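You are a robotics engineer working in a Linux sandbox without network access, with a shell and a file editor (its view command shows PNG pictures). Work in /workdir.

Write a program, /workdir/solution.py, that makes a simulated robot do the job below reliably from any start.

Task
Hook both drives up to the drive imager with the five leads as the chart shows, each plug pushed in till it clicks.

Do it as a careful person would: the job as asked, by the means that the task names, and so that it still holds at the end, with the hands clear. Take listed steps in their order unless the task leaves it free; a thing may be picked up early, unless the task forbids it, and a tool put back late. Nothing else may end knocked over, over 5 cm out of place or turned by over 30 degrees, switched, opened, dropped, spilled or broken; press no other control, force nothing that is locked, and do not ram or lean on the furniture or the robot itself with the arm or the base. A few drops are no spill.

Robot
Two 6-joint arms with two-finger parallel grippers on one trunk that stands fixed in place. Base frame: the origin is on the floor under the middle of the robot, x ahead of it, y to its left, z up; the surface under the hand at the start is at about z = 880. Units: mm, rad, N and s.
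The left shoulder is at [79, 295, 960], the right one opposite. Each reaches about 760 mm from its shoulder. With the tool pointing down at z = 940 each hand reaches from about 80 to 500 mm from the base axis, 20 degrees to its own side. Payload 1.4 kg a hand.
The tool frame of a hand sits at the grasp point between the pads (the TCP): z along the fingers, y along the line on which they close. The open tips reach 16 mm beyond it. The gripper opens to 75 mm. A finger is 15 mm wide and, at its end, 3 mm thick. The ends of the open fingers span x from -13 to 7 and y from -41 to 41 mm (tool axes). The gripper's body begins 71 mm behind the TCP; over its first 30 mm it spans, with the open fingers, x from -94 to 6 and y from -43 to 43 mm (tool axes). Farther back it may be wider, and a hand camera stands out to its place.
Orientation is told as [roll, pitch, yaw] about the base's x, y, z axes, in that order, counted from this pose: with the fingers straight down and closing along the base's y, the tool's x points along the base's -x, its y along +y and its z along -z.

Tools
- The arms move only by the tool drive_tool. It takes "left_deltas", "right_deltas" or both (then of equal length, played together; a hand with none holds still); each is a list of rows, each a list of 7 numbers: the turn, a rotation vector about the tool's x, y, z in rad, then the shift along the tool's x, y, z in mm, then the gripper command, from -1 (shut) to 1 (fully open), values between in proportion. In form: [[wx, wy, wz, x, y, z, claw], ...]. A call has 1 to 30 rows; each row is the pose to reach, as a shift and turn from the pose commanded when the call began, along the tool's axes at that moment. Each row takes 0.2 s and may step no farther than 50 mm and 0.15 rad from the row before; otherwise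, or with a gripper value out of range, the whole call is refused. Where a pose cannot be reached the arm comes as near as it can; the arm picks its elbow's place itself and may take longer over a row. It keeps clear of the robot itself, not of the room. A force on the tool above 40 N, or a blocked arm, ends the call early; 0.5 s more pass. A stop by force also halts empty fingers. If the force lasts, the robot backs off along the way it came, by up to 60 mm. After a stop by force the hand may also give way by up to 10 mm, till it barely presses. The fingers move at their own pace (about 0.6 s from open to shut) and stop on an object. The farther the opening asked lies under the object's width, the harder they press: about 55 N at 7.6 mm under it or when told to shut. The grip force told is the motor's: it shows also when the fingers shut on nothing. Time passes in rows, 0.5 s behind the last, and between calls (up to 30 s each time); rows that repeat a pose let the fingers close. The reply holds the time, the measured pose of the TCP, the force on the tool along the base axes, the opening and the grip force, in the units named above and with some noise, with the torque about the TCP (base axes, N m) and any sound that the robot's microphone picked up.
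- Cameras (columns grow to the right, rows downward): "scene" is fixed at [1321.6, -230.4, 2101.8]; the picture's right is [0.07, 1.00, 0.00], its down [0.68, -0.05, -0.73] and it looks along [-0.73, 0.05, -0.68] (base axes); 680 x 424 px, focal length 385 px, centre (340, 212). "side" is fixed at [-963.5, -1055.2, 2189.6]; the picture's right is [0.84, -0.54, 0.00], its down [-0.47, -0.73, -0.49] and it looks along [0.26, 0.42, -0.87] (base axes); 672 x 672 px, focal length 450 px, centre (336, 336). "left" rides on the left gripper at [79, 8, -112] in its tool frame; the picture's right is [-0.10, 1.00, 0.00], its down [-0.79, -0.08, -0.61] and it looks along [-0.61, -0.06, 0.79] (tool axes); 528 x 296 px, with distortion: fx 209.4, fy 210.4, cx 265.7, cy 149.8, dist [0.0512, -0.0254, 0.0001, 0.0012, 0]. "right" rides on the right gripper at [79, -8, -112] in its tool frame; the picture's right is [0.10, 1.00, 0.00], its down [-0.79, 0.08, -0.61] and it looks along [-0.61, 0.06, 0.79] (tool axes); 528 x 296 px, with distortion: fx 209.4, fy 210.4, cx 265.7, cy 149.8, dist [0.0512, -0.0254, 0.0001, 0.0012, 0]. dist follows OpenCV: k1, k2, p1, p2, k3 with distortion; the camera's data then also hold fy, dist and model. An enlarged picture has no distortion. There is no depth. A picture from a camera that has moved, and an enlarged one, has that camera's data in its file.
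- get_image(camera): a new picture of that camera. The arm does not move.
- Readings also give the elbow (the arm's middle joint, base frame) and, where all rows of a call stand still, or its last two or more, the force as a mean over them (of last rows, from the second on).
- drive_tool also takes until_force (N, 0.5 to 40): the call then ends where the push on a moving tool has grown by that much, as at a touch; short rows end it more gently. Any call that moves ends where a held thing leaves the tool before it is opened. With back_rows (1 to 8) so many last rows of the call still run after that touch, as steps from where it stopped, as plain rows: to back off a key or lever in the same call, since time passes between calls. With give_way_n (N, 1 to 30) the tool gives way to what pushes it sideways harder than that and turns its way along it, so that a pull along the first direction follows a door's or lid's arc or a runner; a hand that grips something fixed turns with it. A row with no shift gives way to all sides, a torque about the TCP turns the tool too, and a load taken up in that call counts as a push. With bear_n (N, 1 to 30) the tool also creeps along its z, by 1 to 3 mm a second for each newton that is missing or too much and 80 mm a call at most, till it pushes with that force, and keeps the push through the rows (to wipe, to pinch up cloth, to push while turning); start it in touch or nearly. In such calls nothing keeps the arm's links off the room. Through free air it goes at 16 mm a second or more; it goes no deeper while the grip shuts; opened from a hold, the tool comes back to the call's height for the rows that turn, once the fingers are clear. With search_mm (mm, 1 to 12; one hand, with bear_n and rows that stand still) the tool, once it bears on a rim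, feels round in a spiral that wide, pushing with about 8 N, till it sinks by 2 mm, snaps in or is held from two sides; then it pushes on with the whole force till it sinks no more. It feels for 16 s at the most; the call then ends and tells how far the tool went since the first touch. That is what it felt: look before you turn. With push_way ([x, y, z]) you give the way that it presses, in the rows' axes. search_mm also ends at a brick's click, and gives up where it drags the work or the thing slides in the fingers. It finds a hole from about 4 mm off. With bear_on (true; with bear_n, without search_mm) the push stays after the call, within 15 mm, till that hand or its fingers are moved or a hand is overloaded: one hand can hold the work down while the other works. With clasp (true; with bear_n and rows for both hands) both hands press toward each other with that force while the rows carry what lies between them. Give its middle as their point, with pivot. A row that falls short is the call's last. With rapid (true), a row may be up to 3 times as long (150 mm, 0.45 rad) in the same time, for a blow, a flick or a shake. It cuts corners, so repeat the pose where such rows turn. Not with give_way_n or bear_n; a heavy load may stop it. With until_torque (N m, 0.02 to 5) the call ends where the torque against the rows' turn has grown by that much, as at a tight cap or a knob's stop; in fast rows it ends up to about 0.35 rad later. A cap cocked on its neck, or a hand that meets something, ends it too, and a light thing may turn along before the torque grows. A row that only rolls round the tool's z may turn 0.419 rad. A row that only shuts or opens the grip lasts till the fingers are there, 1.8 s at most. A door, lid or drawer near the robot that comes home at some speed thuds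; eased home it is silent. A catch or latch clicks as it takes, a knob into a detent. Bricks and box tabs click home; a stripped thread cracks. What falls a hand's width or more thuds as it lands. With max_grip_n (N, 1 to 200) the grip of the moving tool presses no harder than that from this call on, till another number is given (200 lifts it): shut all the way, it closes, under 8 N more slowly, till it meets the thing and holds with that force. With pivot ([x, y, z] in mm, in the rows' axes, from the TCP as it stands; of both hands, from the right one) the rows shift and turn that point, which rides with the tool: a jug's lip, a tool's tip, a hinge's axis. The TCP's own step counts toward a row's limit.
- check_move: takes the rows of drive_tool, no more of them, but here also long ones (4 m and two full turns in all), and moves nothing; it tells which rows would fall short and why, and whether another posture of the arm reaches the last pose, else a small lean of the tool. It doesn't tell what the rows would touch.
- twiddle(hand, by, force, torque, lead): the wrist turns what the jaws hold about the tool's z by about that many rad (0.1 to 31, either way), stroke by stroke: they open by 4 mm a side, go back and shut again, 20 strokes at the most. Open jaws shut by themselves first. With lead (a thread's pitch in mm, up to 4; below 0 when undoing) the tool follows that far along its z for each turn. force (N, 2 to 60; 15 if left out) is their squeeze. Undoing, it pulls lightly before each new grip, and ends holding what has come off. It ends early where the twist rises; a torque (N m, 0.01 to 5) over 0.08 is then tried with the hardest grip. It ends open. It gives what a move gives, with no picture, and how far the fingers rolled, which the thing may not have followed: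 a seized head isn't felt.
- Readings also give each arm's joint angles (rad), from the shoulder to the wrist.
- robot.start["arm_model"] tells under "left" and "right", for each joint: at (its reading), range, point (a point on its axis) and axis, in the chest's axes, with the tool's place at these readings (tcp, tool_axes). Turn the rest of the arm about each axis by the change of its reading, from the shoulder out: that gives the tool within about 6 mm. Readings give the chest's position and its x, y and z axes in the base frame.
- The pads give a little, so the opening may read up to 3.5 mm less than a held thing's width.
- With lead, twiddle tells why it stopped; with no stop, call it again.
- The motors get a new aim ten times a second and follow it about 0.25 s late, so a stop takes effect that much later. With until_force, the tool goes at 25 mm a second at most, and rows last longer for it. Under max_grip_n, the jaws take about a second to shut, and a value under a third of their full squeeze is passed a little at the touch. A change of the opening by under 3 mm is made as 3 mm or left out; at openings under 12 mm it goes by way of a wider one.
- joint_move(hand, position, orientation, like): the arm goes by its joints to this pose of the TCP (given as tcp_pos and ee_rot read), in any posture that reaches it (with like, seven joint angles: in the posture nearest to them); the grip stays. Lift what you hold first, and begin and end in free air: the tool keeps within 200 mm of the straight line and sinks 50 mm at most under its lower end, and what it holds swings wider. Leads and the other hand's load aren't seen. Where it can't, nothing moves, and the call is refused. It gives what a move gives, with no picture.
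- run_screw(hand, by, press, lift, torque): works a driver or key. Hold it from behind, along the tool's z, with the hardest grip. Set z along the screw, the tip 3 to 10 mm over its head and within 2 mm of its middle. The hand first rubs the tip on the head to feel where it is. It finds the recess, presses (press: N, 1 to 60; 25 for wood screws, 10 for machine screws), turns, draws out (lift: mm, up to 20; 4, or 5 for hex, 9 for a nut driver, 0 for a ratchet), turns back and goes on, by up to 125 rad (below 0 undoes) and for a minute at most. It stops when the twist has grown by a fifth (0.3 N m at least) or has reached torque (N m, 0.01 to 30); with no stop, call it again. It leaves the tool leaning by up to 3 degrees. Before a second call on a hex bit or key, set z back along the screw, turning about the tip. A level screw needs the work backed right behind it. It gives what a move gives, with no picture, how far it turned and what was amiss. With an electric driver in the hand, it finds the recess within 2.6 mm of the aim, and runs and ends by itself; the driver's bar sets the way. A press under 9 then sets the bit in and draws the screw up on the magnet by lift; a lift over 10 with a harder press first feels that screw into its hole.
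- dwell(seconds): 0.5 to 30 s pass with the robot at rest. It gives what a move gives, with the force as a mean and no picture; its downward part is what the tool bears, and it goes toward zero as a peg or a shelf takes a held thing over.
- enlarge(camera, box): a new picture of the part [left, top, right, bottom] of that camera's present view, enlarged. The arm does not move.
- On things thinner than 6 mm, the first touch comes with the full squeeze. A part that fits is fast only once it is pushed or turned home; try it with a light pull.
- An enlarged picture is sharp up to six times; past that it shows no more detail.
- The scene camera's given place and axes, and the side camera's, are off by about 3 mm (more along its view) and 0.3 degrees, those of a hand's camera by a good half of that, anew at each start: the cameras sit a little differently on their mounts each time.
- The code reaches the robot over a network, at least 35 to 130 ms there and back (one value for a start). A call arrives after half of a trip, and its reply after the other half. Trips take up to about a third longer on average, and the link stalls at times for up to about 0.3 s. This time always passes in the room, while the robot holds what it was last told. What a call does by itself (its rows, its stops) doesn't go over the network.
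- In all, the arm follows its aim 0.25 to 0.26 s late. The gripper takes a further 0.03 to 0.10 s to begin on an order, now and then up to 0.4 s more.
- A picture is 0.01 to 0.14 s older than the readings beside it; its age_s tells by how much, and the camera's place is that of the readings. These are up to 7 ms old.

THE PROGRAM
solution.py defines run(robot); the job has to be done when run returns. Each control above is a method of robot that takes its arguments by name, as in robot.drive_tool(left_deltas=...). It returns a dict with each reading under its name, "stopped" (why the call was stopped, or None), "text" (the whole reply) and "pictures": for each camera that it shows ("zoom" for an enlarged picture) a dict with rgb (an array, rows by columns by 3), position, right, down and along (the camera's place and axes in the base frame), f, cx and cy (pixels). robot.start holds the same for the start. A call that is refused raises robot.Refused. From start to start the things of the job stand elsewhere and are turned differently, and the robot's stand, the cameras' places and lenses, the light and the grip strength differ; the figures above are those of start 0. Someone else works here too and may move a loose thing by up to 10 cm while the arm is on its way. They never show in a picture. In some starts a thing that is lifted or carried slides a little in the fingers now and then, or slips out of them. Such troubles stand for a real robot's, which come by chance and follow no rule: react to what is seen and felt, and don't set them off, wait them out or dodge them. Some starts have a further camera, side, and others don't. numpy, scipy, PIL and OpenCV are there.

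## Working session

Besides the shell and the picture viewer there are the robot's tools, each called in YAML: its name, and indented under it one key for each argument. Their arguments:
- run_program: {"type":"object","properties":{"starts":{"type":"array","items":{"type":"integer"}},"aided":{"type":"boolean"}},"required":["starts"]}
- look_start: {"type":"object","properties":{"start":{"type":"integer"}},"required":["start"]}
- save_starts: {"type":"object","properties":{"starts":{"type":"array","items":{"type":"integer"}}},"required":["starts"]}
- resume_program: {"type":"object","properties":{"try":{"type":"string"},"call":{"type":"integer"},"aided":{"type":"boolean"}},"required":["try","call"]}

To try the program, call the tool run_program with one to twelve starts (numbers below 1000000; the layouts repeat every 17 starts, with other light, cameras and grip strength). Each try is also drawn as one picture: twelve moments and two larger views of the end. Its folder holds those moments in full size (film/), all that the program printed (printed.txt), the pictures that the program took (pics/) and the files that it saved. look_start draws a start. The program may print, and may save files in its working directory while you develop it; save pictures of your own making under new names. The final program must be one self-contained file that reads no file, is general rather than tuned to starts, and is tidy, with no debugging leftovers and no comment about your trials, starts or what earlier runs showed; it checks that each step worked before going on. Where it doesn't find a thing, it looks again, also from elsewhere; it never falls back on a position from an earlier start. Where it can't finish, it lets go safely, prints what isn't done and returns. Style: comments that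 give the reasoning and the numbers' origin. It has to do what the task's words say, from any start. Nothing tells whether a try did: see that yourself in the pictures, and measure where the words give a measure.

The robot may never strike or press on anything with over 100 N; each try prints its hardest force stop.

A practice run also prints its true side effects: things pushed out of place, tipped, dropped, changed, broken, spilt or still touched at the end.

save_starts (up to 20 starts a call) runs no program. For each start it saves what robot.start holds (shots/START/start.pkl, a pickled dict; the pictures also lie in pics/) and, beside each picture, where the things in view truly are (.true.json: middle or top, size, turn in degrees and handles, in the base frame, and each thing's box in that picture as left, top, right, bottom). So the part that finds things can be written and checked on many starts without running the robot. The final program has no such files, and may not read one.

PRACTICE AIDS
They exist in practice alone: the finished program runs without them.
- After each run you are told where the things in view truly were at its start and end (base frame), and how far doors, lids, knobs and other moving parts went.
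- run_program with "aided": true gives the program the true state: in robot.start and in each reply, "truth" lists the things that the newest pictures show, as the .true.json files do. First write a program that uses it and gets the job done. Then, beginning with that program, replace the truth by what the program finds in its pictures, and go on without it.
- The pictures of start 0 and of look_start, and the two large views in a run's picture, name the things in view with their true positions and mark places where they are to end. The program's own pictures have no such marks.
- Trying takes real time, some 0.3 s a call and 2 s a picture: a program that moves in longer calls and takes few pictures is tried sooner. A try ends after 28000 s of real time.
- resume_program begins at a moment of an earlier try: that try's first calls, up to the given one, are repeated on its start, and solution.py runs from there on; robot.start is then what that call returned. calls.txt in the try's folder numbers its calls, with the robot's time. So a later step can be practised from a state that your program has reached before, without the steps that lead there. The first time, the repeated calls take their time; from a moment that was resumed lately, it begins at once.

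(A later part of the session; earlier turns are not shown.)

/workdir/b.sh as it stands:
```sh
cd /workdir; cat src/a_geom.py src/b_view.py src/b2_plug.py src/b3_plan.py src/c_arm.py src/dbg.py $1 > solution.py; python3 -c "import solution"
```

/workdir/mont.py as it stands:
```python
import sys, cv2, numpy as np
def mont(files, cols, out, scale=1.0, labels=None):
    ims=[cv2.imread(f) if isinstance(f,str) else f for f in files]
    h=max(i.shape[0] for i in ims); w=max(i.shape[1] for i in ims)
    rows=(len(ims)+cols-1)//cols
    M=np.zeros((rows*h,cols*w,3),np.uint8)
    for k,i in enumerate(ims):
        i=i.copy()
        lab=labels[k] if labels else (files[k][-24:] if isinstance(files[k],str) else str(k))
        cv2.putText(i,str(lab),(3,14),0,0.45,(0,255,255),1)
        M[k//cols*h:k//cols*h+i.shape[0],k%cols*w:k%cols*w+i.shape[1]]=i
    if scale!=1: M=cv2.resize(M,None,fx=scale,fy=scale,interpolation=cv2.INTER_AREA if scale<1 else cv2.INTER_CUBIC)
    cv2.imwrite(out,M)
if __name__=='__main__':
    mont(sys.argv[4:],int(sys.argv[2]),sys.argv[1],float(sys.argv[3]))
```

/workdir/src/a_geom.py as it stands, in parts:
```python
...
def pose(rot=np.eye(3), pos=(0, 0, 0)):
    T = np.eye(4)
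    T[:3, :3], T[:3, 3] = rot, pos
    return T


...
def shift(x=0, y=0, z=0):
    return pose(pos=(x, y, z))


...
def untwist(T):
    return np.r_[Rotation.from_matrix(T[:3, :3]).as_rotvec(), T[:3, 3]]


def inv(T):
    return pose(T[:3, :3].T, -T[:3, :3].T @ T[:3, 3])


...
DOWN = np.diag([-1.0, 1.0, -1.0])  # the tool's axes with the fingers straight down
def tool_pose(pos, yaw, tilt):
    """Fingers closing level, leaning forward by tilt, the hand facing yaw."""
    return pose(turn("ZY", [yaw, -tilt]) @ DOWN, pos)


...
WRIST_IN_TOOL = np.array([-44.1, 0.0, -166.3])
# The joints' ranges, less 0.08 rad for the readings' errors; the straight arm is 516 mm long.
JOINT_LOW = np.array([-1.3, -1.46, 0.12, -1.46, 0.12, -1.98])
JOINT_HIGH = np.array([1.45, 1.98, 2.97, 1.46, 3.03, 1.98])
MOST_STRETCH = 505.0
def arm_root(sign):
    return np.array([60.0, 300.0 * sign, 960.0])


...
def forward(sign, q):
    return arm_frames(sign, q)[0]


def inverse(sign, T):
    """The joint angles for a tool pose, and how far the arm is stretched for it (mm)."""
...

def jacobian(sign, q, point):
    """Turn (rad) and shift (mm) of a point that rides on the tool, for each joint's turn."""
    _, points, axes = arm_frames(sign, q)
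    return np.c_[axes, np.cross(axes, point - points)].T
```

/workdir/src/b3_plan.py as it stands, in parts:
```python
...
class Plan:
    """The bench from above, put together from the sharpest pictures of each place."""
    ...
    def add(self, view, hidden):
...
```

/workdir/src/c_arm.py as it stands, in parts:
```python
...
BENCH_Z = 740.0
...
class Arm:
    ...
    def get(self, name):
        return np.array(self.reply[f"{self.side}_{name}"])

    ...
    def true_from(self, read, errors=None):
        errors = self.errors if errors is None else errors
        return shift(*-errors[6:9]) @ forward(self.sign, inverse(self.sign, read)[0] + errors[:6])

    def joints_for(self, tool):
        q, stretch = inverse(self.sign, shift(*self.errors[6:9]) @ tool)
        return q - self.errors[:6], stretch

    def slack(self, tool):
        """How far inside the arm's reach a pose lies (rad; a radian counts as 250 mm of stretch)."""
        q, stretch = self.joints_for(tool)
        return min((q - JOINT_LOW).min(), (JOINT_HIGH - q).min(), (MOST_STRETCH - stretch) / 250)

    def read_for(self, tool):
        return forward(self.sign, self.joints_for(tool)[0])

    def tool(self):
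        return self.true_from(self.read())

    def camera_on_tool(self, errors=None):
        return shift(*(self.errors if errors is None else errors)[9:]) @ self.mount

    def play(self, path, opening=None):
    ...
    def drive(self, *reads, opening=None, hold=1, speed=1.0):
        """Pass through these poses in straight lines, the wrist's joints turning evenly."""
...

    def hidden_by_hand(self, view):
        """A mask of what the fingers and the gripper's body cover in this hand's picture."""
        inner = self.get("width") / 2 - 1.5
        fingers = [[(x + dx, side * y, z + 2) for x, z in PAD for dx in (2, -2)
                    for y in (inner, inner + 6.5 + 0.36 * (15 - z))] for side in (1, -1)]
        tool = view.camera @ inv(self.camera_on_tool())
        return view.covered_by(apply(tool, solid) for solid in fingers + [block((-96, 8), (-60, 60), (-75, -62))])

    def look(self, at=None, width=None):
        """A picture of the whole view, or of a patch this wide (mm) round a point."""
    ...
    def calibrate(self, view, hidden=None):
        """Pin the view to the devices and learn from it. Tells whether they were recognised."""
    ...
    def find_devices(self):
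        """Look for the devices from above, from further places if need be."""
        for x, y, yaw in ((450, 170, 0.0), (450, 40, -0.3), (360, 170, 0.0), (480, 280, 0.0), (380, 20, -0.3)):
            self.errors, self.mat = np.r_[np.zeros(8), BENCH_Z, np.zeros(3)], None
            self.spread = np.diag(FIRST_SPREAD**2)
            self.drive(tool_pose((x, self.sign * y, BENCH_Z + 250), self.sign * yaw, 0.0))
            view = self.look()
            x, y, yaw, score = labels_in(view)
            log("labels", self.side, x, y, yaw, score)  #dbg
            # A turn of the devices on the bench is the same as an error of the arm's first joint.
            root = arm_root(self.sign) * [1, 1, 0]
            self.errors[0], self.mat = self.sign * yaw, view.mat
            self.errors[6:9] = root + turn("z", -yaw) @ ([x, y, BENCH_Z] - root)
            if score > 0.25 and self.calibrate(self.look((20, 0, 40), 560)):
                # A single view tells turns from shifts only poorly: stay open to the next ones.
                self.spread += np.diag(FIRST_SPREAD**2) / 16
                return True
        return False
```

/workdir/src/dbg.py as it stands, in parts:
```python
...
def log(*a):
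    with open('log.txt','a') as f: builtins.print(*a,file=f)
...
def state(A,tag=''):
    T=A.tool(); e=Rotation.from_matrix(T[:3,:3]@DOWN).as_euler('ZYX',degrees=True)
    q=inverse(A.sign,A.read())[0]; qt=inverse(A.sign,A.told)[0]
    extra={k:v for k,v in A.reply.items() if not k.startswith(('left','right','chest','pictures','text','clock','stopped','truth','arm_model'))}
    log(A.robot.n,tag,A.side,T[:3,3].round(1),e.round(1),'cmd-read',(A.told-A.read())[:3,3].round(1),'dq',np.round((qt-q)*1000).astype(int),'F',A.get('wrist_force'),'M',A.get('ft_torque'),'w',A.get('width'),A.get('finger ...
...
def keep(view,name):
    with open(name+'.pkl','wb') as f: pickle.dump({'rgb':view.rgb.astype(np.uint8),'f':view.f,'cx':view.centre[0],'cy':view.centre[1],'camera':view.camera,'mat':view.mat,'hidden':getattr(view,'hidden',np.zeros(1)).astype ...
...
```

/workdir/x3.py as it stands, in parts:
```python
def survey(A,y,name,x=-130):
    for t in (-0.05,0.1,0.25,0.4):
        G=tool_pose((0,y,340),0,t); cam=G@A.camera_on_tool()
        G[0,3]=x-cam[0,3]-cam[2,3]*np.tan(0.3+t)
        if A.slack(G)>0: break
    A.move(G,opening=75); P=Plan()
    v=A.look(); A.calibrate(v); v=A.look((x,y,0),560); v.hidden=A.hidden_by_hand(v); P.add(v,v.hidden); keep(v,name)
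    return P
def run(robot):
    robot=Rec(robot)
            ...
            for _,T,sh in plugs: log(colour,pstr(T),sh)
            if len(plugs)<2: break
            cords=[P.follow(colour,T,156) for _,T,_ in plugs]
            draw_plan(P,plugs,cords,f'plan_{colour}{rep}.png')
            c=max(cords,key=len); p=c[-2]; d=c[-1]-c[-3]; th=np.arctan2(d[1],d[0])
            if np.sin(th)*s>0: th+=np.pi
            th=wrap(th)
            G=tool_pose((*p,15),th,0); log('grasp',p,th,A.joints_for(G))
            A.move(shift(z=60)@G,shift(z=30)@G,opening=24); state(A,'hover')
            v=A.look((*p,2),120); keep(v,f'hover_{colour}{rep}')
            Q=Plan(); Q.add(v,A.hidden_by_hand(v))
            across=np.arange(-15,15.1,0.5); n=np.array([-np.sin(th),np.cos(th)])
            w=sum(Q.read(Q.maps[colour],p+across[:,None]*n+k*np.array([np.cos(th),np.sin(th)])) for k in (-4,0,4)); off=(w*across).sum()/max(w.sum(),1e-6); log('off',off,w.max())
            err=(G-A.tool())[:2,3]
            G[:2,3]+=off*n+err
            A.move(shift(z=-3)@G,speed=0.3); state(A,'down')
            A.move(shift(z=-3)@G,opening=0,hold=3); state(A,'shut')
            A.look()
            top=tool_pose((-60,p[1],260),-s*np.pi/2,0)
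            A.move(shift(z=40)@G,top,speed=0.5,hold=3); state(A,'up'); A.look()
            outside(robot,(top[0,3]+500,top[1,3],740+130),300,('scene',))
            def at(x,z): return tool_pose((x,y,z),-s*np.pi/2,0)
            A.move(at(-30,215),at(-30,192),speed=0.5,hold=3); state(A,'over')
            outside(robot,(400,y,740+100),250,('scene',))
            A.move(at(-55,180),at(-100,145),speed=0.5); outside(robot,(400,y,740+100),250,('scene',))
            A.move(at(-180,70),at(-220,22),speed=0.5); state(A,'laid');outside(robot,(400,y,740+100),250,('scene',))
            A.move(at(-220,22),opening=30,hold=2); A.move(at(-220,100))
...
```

```bash
cd /workdir && grep -v cal runs/016_start0/log.txt | cut -c1-230 | head -40; ls runs/016_start0/pics/*zoom.png | wc -l;  python3 mont.py v/a.png 3 1 $(ls runs/016_start0/pics/*zoom.png | sed -n '4,15p')
```

```text
labels left 490.0 56.0 0.025000000000000466 0.3954695354271536
blue [-74.7  87.7   5.3] ypr [ 0.6 -0.6 -1.9] 0.9292035398230089
blue [-75.9 144.6   5.4] ypr [ 1.5 -1.  -0.5] 0.9203539823008849
grasp [-226.53  108.82] -1.5891032599170494 (array([ 0.73,  0.37,  2.43,  0.3 ,  1.56, -0.83]), np.float64(235.35498282792656))
9 hover left [-178.7  137.3   17.6] [-91.1   3.   -2.2] cmd-read [-49.  -30.1  27.8] dq [ 180 -202  131   11  -25  179] F [-2.6 -1.   6.8] M [-0.06 -0.11 -0.04] w 24.1 0.1  
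off 0.0 0.0
11 down left [-185.8  129.2   17.3] [-91.2  11.3   8. ] cmd-read [-90.  -51.2  -4.7] dq [ 233 -108  132  -44 -241  248] F [ 5.9  3.9 24.6] M [-0.02  0.3   0.01] w 23.6 0.1  
12 shut left [-196.4  129.8   15.8] [-91.9  11.6   5.9] cmd-read [-79.3 -51.7  -3. ] dq [ 220 -109  125  -69 -221  239] F [ 0.5  2.  27.2] M [ 0.01  0.03 -0.03] w 0.0 42.4  
14 up left [ -4.1 127.4 222.4] [-89.9   3.   -1.3] cmd-read [-56.1 -19.6  37.9] dq [  79 -249  241  -31  -40   75] F [-2.3  0.5 -1. ] M [-0.01 -0.05  0.01] w 0.0 42.7  
17 over left [ 22.8 152.7 155.4] [-89.7   3.   -2.1] cmd-read [-52.9 -23.7  36.9] dq [  74 -273  299  -78  -40   67] F [ 1.3 -0.8 -0.1] M [-0.01  0.03  0.03] w 0.0 41.8  
21 laid left [-152.1  157.3   15.1] [-89.6   4.1   2.1] cmd-read [-68.8 -29.2   6.9] dq [ 174 -153  189  -37  -80  168] F [ 0.4 -1.4 21.6] M [-0.2   0.12  0.02] w 0.0 42.4  
blue [-75.5  87.7   5.5] ypr [ 0.7 -0.9  1.1] 0.9469026548672567
blue [-80.5 144.3   5.5] ypr [ 2.1 -0.8  3.3] 0.8839285714285714
grasp [-228.74  105.81] -1.4877969551212678 (array([ 0.73,  0.38,  2.42,  0.31,  1.56, -0.72]), np.float64(238.47682397787221))
28 hover left [-183.3  135.4   18. ] [-85.2   3.4  -1.7] cmd-read [-46.7 -31.   27.4] dq [ 175 -194  120   14  -29  172] F [-1.6 -0.6  4.9] M [-0.08 -0.09 -0.02] w 23.5 0.0  
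off -7.714706671690503 0.96806055
30 down left [-191.4  127.    17.6] [-85.6  11.   10.1] cmd-read [-92.1 -53.6  -5.1] dq [ 235 -102  121  -37 -259  255] F [ 6.   4.7 26.2] M [-0.05  0.26 -0.01] w 22.6 0.0  
31 shut left [-201.   126.1   16. ] [-86.   10.9   7.9] cmd-read [-82.4 -52.6  -3.3] dq [ 224 -103  118  -60 -231  245] F [ 2.3  3.1 26.8] M [-0.01  0.03 -0.03] w 0.0 42.3  
33 up left [ -4.1 122.8 223.2] [-90.    2.7  -1.1] cmd-read [-56.3 -17.8  36.9] dq [  77 -247  243  -31  -36   77] F [-1.6 -0.2 -0.6] M [-0.02 -0.04  0.  ] w 0.0 42.5  
36 over left [ 21.  150.9 154.9] [-90.1   3.1  -2.4] cmd-read [-51.2 -21.7  37.4] dq [  69 -271  294  -79  -39   68] F [ 1.7  0.  -0.5] M [0.01 0.04 0.02] w 0.0 42.1  
40 laid left [-153.6  158.2   15.4] [-89.9   4.7   1.5] cmd-read [-67.4 -29.9   6.5] dq [ 171 -157  195  -53  -85  170] F [ 0.8 -1.6 20.9] M [-0.14  0.07  0.01] w 0.0 42.9  
end blue [-75.3  87.7   5.3] ypr [ 0.6 -1.  -0.7] 0.9557522123893806
end blue [-83.7 144.4   5.4] ypr [ 2.2 -0.5  0.8] 0.9017857142857143
labels right 458.0 56.0 0.025000000000000466 0.40819175209672376
red [-77.5 -85.6   5.5] ypr [36.3 -0.2  0.4] 0.9658119658119658
red [ -44.1 -131.     5.4] ypr [36.7 -0.7 -0.4] 0.9912280701754386
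grasp [-182.25 -194.5 ] 2.0837460619707615 (array([ 0.76,  0.51,  2.2 ,  0.47,  1.59, -1.36]), np.float64(288.1273558611952))
54 hover right [-132.8 -258.7   17.6] [117.7   1.3   5. ] cmd-read [-48.4  62.   27.1] dq [ 252 -156   99  -30  -22  221] F [-1.9  0.4 10.4] M [ 0.25 -0.06  0.02] w 24.1 0.1  
off -2.282634521571385 3.0
56 down right [-140.2 -248.8   16.4] [114.5  18.3   1.4] cmd-read [-89.1 116.1  -5.7] dq [ 321  -72   25  -56 -304  215] F [  7.5 -11.2  16.6] M [ 0.07 -0.18 -0.22] w 24.7 1.3  
57 shut right [-142.4 -240.5   16.3] [116.4  18.9   1.2] cmd-read [-87.  108.   -5.7] dq [ 289  -76   26  -53 -315  218] F [ 4.4 -7.2 17.4] M [-0.12 -0.18 -0.06] w 0.0 42.9  
59 up right [ -18.6 -246.2  186.6] [92.2  3.1  4.7] cmd-read [-40.9  50.6  73.1] dq [ 139 -133  -82  120  -22  175] F [-2.7 -0.9 -0.9] M [0.   0.03 0.  ] w 0.0 42.5  
62 over right [  -1.1 -194.5  140.9] [92.   3.2  4.4] cmd-read [-28.8  63.7  50.6] dq [ 138  -21 -182  110  -19  169] F [-1.2 -0.8  0.1] M [-0.04 -0.01  0.01] w 0.0 42.5  
66 laid right [-168.5 -207.    18.3] [92.3  5.5 -3.2] cmd-read [-50.9  75.1   3.2] dq [ 211   20  -88   53 -110  253] F [ 1.2 -0.1 25. ] M [0.22 0.02 0.02] w 0.0 42.3  
red [ -57.7 -142.4    5.5] ypr [33.9 -0.7  0.1] 0.9391304347826087
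red [-77.4 -84.5   5.4] ypr [36.7 -0.8  0.5] 0.8947368421052632
grasp [-194.88 -187.67] 2.0826831079763286 (array([ 0.8 ,  0.5 ,  2.22,  0.46,  1.59, -1.31]), np.float64(284.0231583891946))
73 hover right [-171.9 -262.    17.3] [121.4   1.4   4.6] cmd-read [-21.9  72.8  27.2] dq [239 -65 -70  54 -24 272] F [-3.3  0.3 12.7] M [ 0.24 -0.09  0.09] w 23.6 0.1  
off 0.0 0.0
75 down right [-177.9 -251.6   17.2] [119.6  19.9   6.1] cmd-read [-40.3 135.9  -7.6] dq [ 234   11 -159  -46 -309  190] F [ 2.9 -9.7 21.7] M [ 0.1  -0.31 -0.13] w 23.6 0.1  
64
```

View /workdir/v/a.png

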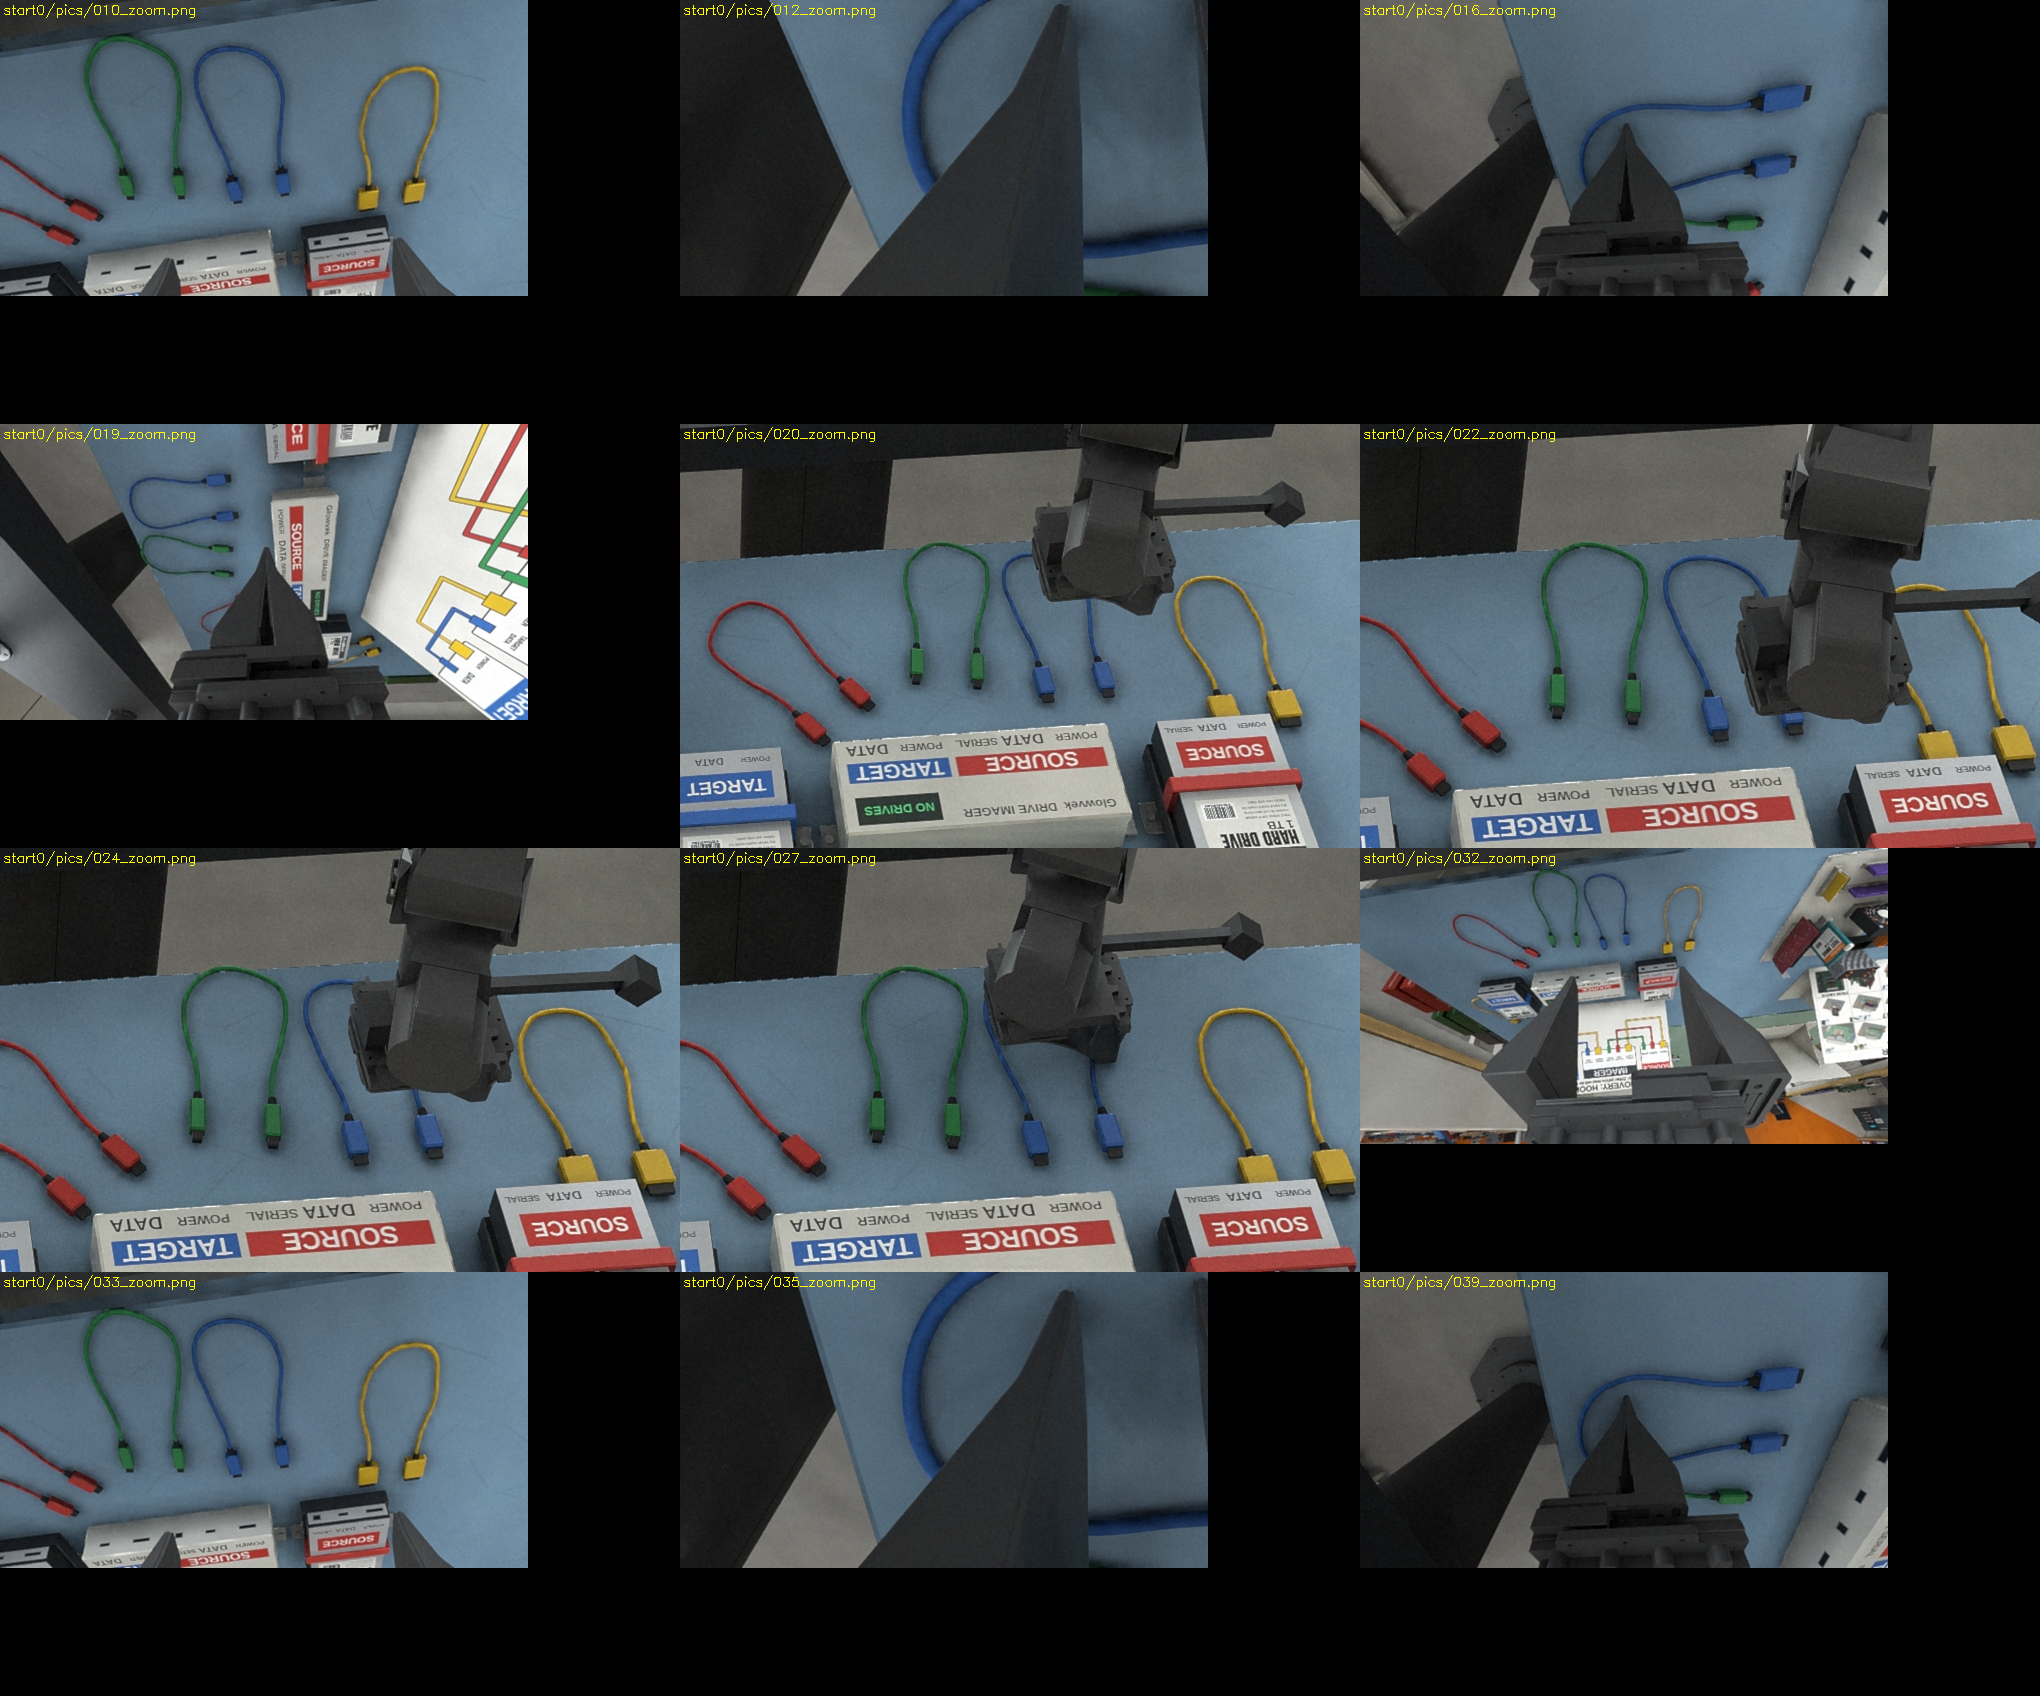

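```bash
cd /workdir && python3 - <<'E'
import json,numpy as np
np.set_printoptions(suppress=True,precision=2,linewidth=200)
for l in list(open('runs/016_start0/rec.jsonl'))[:14]:
    r=json.loads(l)
    if r['call']=='drive_tool':
        k=list(r['kw'])[0]; rows=np.array(r['kw'][k]); print(r['n'],k,len(rows),rows[-1],r['r']['clock'],r['r']['left_tcp_pos'],r['r']['left_ee_rot'],r['r']['left_joint angles'],[x for x in r['r'] if not x.startswith(('left','right'))]); print('    ',r['text'][:200].replace('\n',' | '))
E
head -30 runs/016_start0/calls.txt | cut -c1-200
```

```text
1 left_deltas 9 [   0.     -0.6    -0.     72.93   72.79 -142.85    1.  ] 2.4 [250.0, 300.7, 1121.1] [0.002, -0.598, -0.003] [-0.005, -0.508, 0.0, 1.663, 1.389, 1.569, -0.007] ['stopped', 'clock', 'chest position', 'chest axes']
     clock: 2.4 | left_tcp_pos: [250.0, 300.7, 1121.1] | left_ee_rot: [0.002, -0.598, -0.003] | left_wrist_force: [-0.6, -0.4, -2.9] | left_ft_torque: [-0.01, -0.05, -0.03] | left_width: 75.0 | left_finger_force: 0.1 | 
2 right_deltas 16 [  -0.     -0.6    -0.     38.97  252.54 -119.99    1.  ] 6.2 [250.4, 301.8, 1120.9] [0.002, -0.598, -0.002] [-0.01, -0.508, 0.0, 1.663, 1.388, 1.567, -0.009] ['stopped', 'clock', 'chest position', 'chest axes']
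     clock: 6.2 | left_tcp_pos: [250.4, 301.8, 1120.9] | left_ee_rot: [0.002, -0.598, -0.002] | left_wrist_force: [-0.3, -0.7, -0.6] | left_ft_torque: [0.03, 0.03, 0.02] | left_width: 75.0 | left_finger_force: 0.1 | lef
3 left_deltas 8 [   0.      0.6     0.    -91.66 -130.    220.22    1.  ] 8.1 [428.1, 188.4, 1002.4] [-0.014, -0.071, 0.0] [0.267, 0.583, 0.0, 0.969, 1.517, 1.576, 0.267] ['stopped', 'clock', 'chest position', 'chest axes']
     clock: 8.1 | left_tcp_pos: [428.1, 188.4, 1002.4] | left_ee_rot: [-0.014, -0.071, 0.0] | left_wrist_force: [-1.5, 0.5, -0.7] | left_ft_torque: [0.02, -0.04, 0.01] | left_width: 75.0 | left_finger_force: 0.1 | left_
6 left_deltas 10 [  0.02  -0.39  -0.03 333.33  10.02 -88.16   1.  ] 12.5 [174.9, 192.9, 1053.8] [0.03, -0.358, 0.018] [0.853, -0.463, 0.0, 1.861, 1.529, 1.861, 0.845] ['stopped', 'clock', 'chest position', 'chest axes']
     clock: 12.5 | left_tcp_pos: [174.9, 192.9, 1053.8] | left_ee_rot: [0.03, -0.358, 0.018] | left_wrist_force: [-0.5, 0.7, 0.8] | left_ft_torque: [-0.02, 0.03, -0.04] | left_width: 75.0 | left_finger_force: 0.0 | left
9 left_deltas 17 [  0.3    0.29   1.56 -13.15  -9.12 324.69  -0.36] 17.3 [302.9, 197.2, 756.0] [-0.012, 0.023, -1.555] [0.55, 0.463, 0.0, 2.272, 0.431, 1.583, -1.005] ['stopped', 'clock', 'chest position', 'chest axes']
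     clock: 17.3 | left_tcp_pos: [302.9, 197.2, 756.0] | left_ee_rot: [-0.012, 0.023, -1.555] | left_wrist_force: [-2.6, -1.0, 6.8] | left_ft_torque: [-0.06, -0.11, -0.04] | left_width: 24.1 | left_finger_force: 0.1 | l
11 left_deltas 7 [  0.01  -0.    -0.   -28.25 -50.53  33.37  -0.36] 19.4 [294.5, 188.2, 755.1] [0.166, 0.16, -1.555] [0.717, 0.466, 0.0, 2.344, 0.314, 1.799, -0.853] ['stopped', 'clock', 'chest position', 'chest axes']
     clock: 19.4 | left_tcp_pos: [294.5, 188.2, 755.1] | left_ee_rot: [0.166, 0.16, -1.555] | left_wrist_force: [5.9, 3.9, 24.6] | left_ft_torque: [-0.02, 0.3, 0.01] | left_width: 23.6 | left_finger_force: 0.1 | left_jo
12 left_deltas 4 [ 0.  0.  0.  0.  0.  0. -1.] 21.0 [283.8, 188.7, 753.4] [0.129, 0.166, -1.566] [0.731, 0.466, 0.0, 2.351, 0.339, 1.78, -0.843] ['stopped', 'clock', 'chest position', 'chest axes']
     clock: 21.0 | left_tcp_pos: [283.8, 188.7, 753.4] | left_ee_rot: [0.129, 0.166, -1.566] | left_wrist_force: [0.5, 2.0, 27.2] | left_mean force: [1.74, 2.0, 26.95] | left_ft_torque: [0.01, 0.03, -0.03] | left_widt
14 left_deltas 22 [  -0.02    0.01   -0.02   21.59  219.94 -247.73   -1.  ] 26.1 [477.2, 190.7, 961.8] [0.009, 0.027, -1.534] [0.361, 0.742, 0.0, 0.885, 1.517, 1.597, -1.173] ['stopped', 'clock', 'chest position', 'chest axes']
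     clock: 26.1 | left_tcp_pos: [477.2, 190.7, 961.8] | left_ee_rot: [0.009, 0.027, -1.534] | left_wrist_force: [-2.3, 0.5, -1.0] | left_mean force: [-1.49, 0.62, -0.7] | left_ft_torque: [-0.01, -0.05, 0.01] | left_w
1 2.4 s drive_tool
2 6.2 s drive_tool
3 8.1 s drive_tool
4 8.2 s enlarge
5 8.6 s enlarge
6 12.5 s drive_tool
7 12.6 s enlarge
8 12.9 s enlarge
9 17.3 s drive_tool
10 17.4 s enlarge
11 19.4 s drive_tool
12 21.0 s drive_tool
13 21.1 s enlarge
14 26.1 s drive_tool
15 26.1 s enlarge
16 26.2 s enlarge
17 28.4 s drive_tool
18 28.4 s enlarge
19 30.2 s drive_tool
20 30.3 s enlarge
21 33.1 s drive_tool
22 33.1 s enlarge
23 34.5 s drive_tool
24 35.7 s drive_tool
25 39.4 s drive_tool
26 39.5 s enlarge
27 39.6 s enlarge
28 43.8 s drive_tool
29 44.0 s enlarge
30 46.1 s drive_tool
```

```bash
cd /workdir && python3 - <<'E'
s=open('src/a_geom.py').read()
s=s.replace('''# The joints' ranges, less 0.08 rad for the readings' errors; the straight arm is 516 mm long.
JOINT_LOW = np.array([-1.3, -1.46, 0.12, -1.46, 0.12, -1.98])
JOINT_HIGH = np.array([1.45, 1.98, 2.97, 1.46, 3.03, 1.98])''','''# The joints' ranges with a little to spare (the first is kept to the front); the straight arm
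# is 516 mm long.
JOINT_LOW = np.array([-1.3, -1.48, 0.1, -1.48, 0.1, -2.0])
JOINT_HIGH = np.array([1.45, 2.0, 2.99, 1.48, 3.04, 2.0])''')
s=s.replace('''def jacobian(''','''def slack(sign, T):
    """How far inside the arm's reach a pose lies (rad; 250 mm of stretch count as one)."""
    q, stretch = inverse(sign, T)
    return min((q - JOINT_LOW).min(), (JOINT_HIGH - q).min(), (MOST_STRETCH - stretch) / 250)


def eased(sign, T):
    """The pose, its fingers leant outward as far as the wrist's range and the arm's length ask."""
    x, y, _ = T[:3, 3] - arm_root(sign)
    step = Rotation.from_rotvec(0.01 * np.array([y, -x, 0]) / np.hypot(x, y)).as_matrix()
    for _ in range(100):
        q, stretch = inverse(sign, T)
        if q[3] <= JOINT_HIGH[3] and stretch <= MOST_STRETCH:
            break
        T = pose(step @ T[:3, :3], T[:3, 3])
    return T


def jacobian(''')
open('src/a_geom.py','w').write(s)
s=open('src/c_arm.py').read()
old=s[s.index('    def slack('):s.index('    def read_for')]
s=s.replace(old,'''    def slack(self, tool):
        q, stretch = self.joints_for(tool)
        return min((q - JOINT_LOW).min(), (JOINT_HIGH - q).min(), (MOST_STRETCH - stretch) / 250)

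''')
old=s[s.index('    def read_for'):s.index('    def tool(self')]
s=s.replace(old,'''    def read_for(self, tool):
        """The reading at which the tool truly has this pose, or the nearest lean that can be reached."""
        read = shift(*self.errors[6:9]) @ tool
        for _ in range(3):
            true = self.true_from(eased(self.sign, read))
            read = eased(self.sign, read)
        return forward(self.sign, self.joints_for(tool)[0])

''')
open('/tmp/c_arm_tmp.py','w').write(s)
E
```

```text
(no output)
```

```bash
cd /workdir && python3 - <<'E'
s=open('src/a_geom.py').read()
s=s[:s.index('def slack(')]+s[s.index('def jacobian('):]
open('src/a_geom.py','w').write(s)
s=open('src/c_arm.py').read()
old=s[s.index('    def slack('):s.index('    def hidden_by_hand')]
new='''    def read_for(self, tool):
        return forward(self.sign, self.joints_for(tool)[0])

    def tool(self):
        return self.true_from(self.read())

    def camera_on_tool(self, errors=None):
        return shift(*(self.errors if errors is None else errors)[9:]) @ self.mount

    def slack(self, tool):
        """How far inside the arm's reach a pose lies (rad; 250 mm of stretch count as one)."""
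        q, stretch = self.joints_for(tool)
        return min((q - JOINT_LOW).min(), (JOINT_HIGH - q).min(), (MOST_STRETCH - stretch) / 250)

    def eased(self, tool):
        """The pose with its fingers leant outward as far as the wrist's range and the reach ask."""
        x, y, _ = tool[:3, 3] + self.errors[6:9] - arm_root(self.sign)
        axis = np.array([y, -x, 0]) / np.hypot(x, y)
        for _ in range(25):
            q, stretch = self.joints_for(tool)
            excess = max((q[3] - JOINT_HIGH[3]) / 2, (stretch - MOST_STRETCH) / 300)
            if excess <= 0:
                break
            tool = pose(Rotation.from_rotvec(axis * min(excess + 0.002, 0.1)).as_matrix() @ tool[:3, :3], tool[:3, 3])
        return tool

    def rows_between(self, start, goal, speed):
        """Readings along a straight line, the wrist's joints turning evenly, within a row's limits."""
        q0, q1 = self.joints_for(start)[0], self.joints_for(goal)[0]
        count = 1
        while True:
            rows = [self.read_for(self.eased(pose(self.true_from(forward(self.sign, q0 + (q1 - q0) * share))[:3, :3],
                                                  (start + (goal - start) * share)[:3, 3])))
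                    for share in np.linspace(0, 1, count + 1)[1:-1]] + [self.read_for(goal)]
            steps = np.array([untwist(inv(a) @ b) for a, b in zip([self.read_for(start)] + rows, rows)])
            pace = max(np.linalg.norm(steps[:, :3], axis=1).max() / 0.13, np.linalg.norm(steps[:, 3:], axis=1).max() / 42)
            if pace <= speed or count > 200:
                return rows
            count = int(np.ceil(count * pace / speed))

    def move(self, *goals, opening=None, hold=1, speed=1.0):
        """Pass through these poses and hold the last for some rows. False if the robot stopped."""
        goals = [self.true_from(self.told), *map(self.eased, goals)]
        path = [row for start, goal in zip(goals, goals[1:]) for row in self.rows_between(start, goal, speed)]
        path += [self.read_for(goals[-1])] * hold
        self.opening = self.opening if opening is None else opening
        for first in range(0, len(path), 30):
            part = path[first:first + 30]
            rows = [[*map(float, untwist(inv(self.told) @ T)), float(self.opening / 37.5 - 1)] for T in part]
            self.reply = self.robot.drive_tool(**{self.side + "_deltas": rows})
            self.told = part[-1]
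            if self.reply["stopped"]:
                log("STOP", self.reply["stopped"])  #dbg
                self.told = self.read()
                return False
        return True

    def folded(self, bearing=0.0):
        """Drawn in and raised: the whole hand is then more than 350 mm above the bench."""
        place = arm_root(self.sign) + [190 * np.cos(bearing), 190 * np.sin(bearing), 160]
        return self.true_from(tool_pose(place, bearing, 0.6))

    def park(self):
        """Fold the arm where it is, and only then swing it to the front, clear of what stands by."""
        x, y, _ = self.told[:3, 3] - arm_root(self.sign)
        self.move(self.folded(np.arctan2(y, x)), self.folded(), opening=75, hold=0)

'''
s=s.replace(old,new)
s=s.replace("self.drive(tool_pose((x, self.sign * y, BENCH_Z + 250), self.sign * yaw, 0.0))","self.move(tool_pose((x, self.sign * y, 230), self.sign * yaw, 0.0))")
open('src/c_arm.py','w').write(s)
s=open('x3.py').read()
old=s[:s.index('def run')]
new='''def survey(A,y,name,x=-130):
    G=tool_pose((x-150,y,300),0,0)
    for k in range(3):
        G=A.eased(tool_pose(G[:3,3],0,0)); cam=G@A.camera_on_tool(); ray=cam[:3,:3]@(0,-0.33,1)
        G[0,3]+=x-(cam[:3,3]-ray*cam[2,3]/ray[2])[0]
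    A.move(G,opening=75); P=Plan(); state(A,'survey')
    v=A.look(); A.calibrate(v); v=A.look((x,y,0),560); v.hidden=A.hidden_by_hand(v); P.add(v,v.hidden); keep(v,name)
    return P
'''
s=s.replace(old,new)
s=s.replace("            A.move(shift(z=60)@G,","""            if rep==0:
                r=robot.check_move(**{A.side+'_deltas':[[*map(float,untwist(inv(A.told)@A.read_for(T))),1.0] for T in (G,tool_pose((-330,-s*100,15),th,0),tool_pose((-250,-s*300,15),th,0))]}); log({k:v for k,v in r.items() if k!='pictures'})
                A.reply=robot.joint_move(hand=A.side,position=A.told[:3,3].tolist(),orientation=Rotation.from_matrix(A.told[:3,:3]@DOWN).as_euler('xyz').tolist(),like=A.get('joint angles').tolist()); state(A,'resync'); log(A.reply['clock'])
            A.move(shift(z=60)@G,""")
s=s.replace("(-60,p[1],260)","(-60,p[1],230)")
open('x3.py','w').write(s)
E
sh b.sh x3.py
```

```text
(no output)
```

run_program:
  starts: [0]

```text
start 0: the program ran to its end; ended at 180 s after 140 calls; force stops 1, the hardest at 40 N; side effects: none; picture: runs/017_start0/film.png
truly, at the start (base frame, mm): red data lead middle [343.0, -98.0, 743.0]; red data plug middle [401.0, -21.0, 745.0], turned -54.0 degrees; red data plug middle [434.0, -66.0, 745.0], turned -54.0 degrees; yellow power lead middle [353.0, 335.0, 743.0]; yellow power plug middle [445.0, 365.0, 745.0], turned -89.0 degrees; yellow power plug middle [446.0, 309.0, 745.0], turned -89.0 degrees; green serial lead middle [287.0, 84.0, 743.0]; green serial plug middle [383.0, 95.0, 745.0], turned -100.0 degrees; green serial plug middle [373.0, 40.0, 745.0], turned -100.0 degrees; yellow power lead middle [618.0, -260.0, 743.0]; yellow power plug middle [686.0, -191.0, 745.0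], turned -61.0 degrees; yellow power plug middle [713.0, -240.0, 745.0], turned -61.0 degrees; blue data lead middle [309.0, 179.0, 743.0]; blue data plug middle [401.0, 209.0, 745.0], turned -89.0 degrees; blue data plug middle [402.0, 153.0, 745.0], turned -89.0 degrees; laser printer cord middle [584.0, -566.0, 937.0]
truly, at the end (base frame, mm): red data lead middle [314.0, -67.0, 743.0]; red data plug middle [408.0, -21.0, 745.0], turned -82.0 degrees; red data plug middle [404.0, -107.0, 745.0], turned -91.0 degrees; yellow power lead middle [317.0, 385.0, 745.0]; yellow power plug middle [412.0, 426.0, 745.0], turned -86.0 degrees; yellow power plug middle [404.0, 335.0, 748.0], turned -97.0 degrees; green serial lead middle [287.0, 84.0, 743.0]; green serial plug middle [383.0, 95.0, 745.0], turned -100.0 degrees; green serial plug middle [373.0, 40.0, 745.0], turned -100.0 degrees; yellow power lead middle [618.0, -260.0, 743.0]; yellow power plug middle [686.0, -191.0, 745.0], turned -61.0 degrees; yellow power plug middle [713.0, -240.0, 745.0], turned -61.0 degrees; blue data lead middle [319.0, 198.0, 743.0]; blue data plug middle [410.0, 237.0, 745.0], turned -86.0 degrees; blue data plug middle [414.0, 161.0, 745.0], turned -93.0 degrees; laser printer plug middle [630.0, -483.0, 1000.0], turned 0.0 degrees
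```

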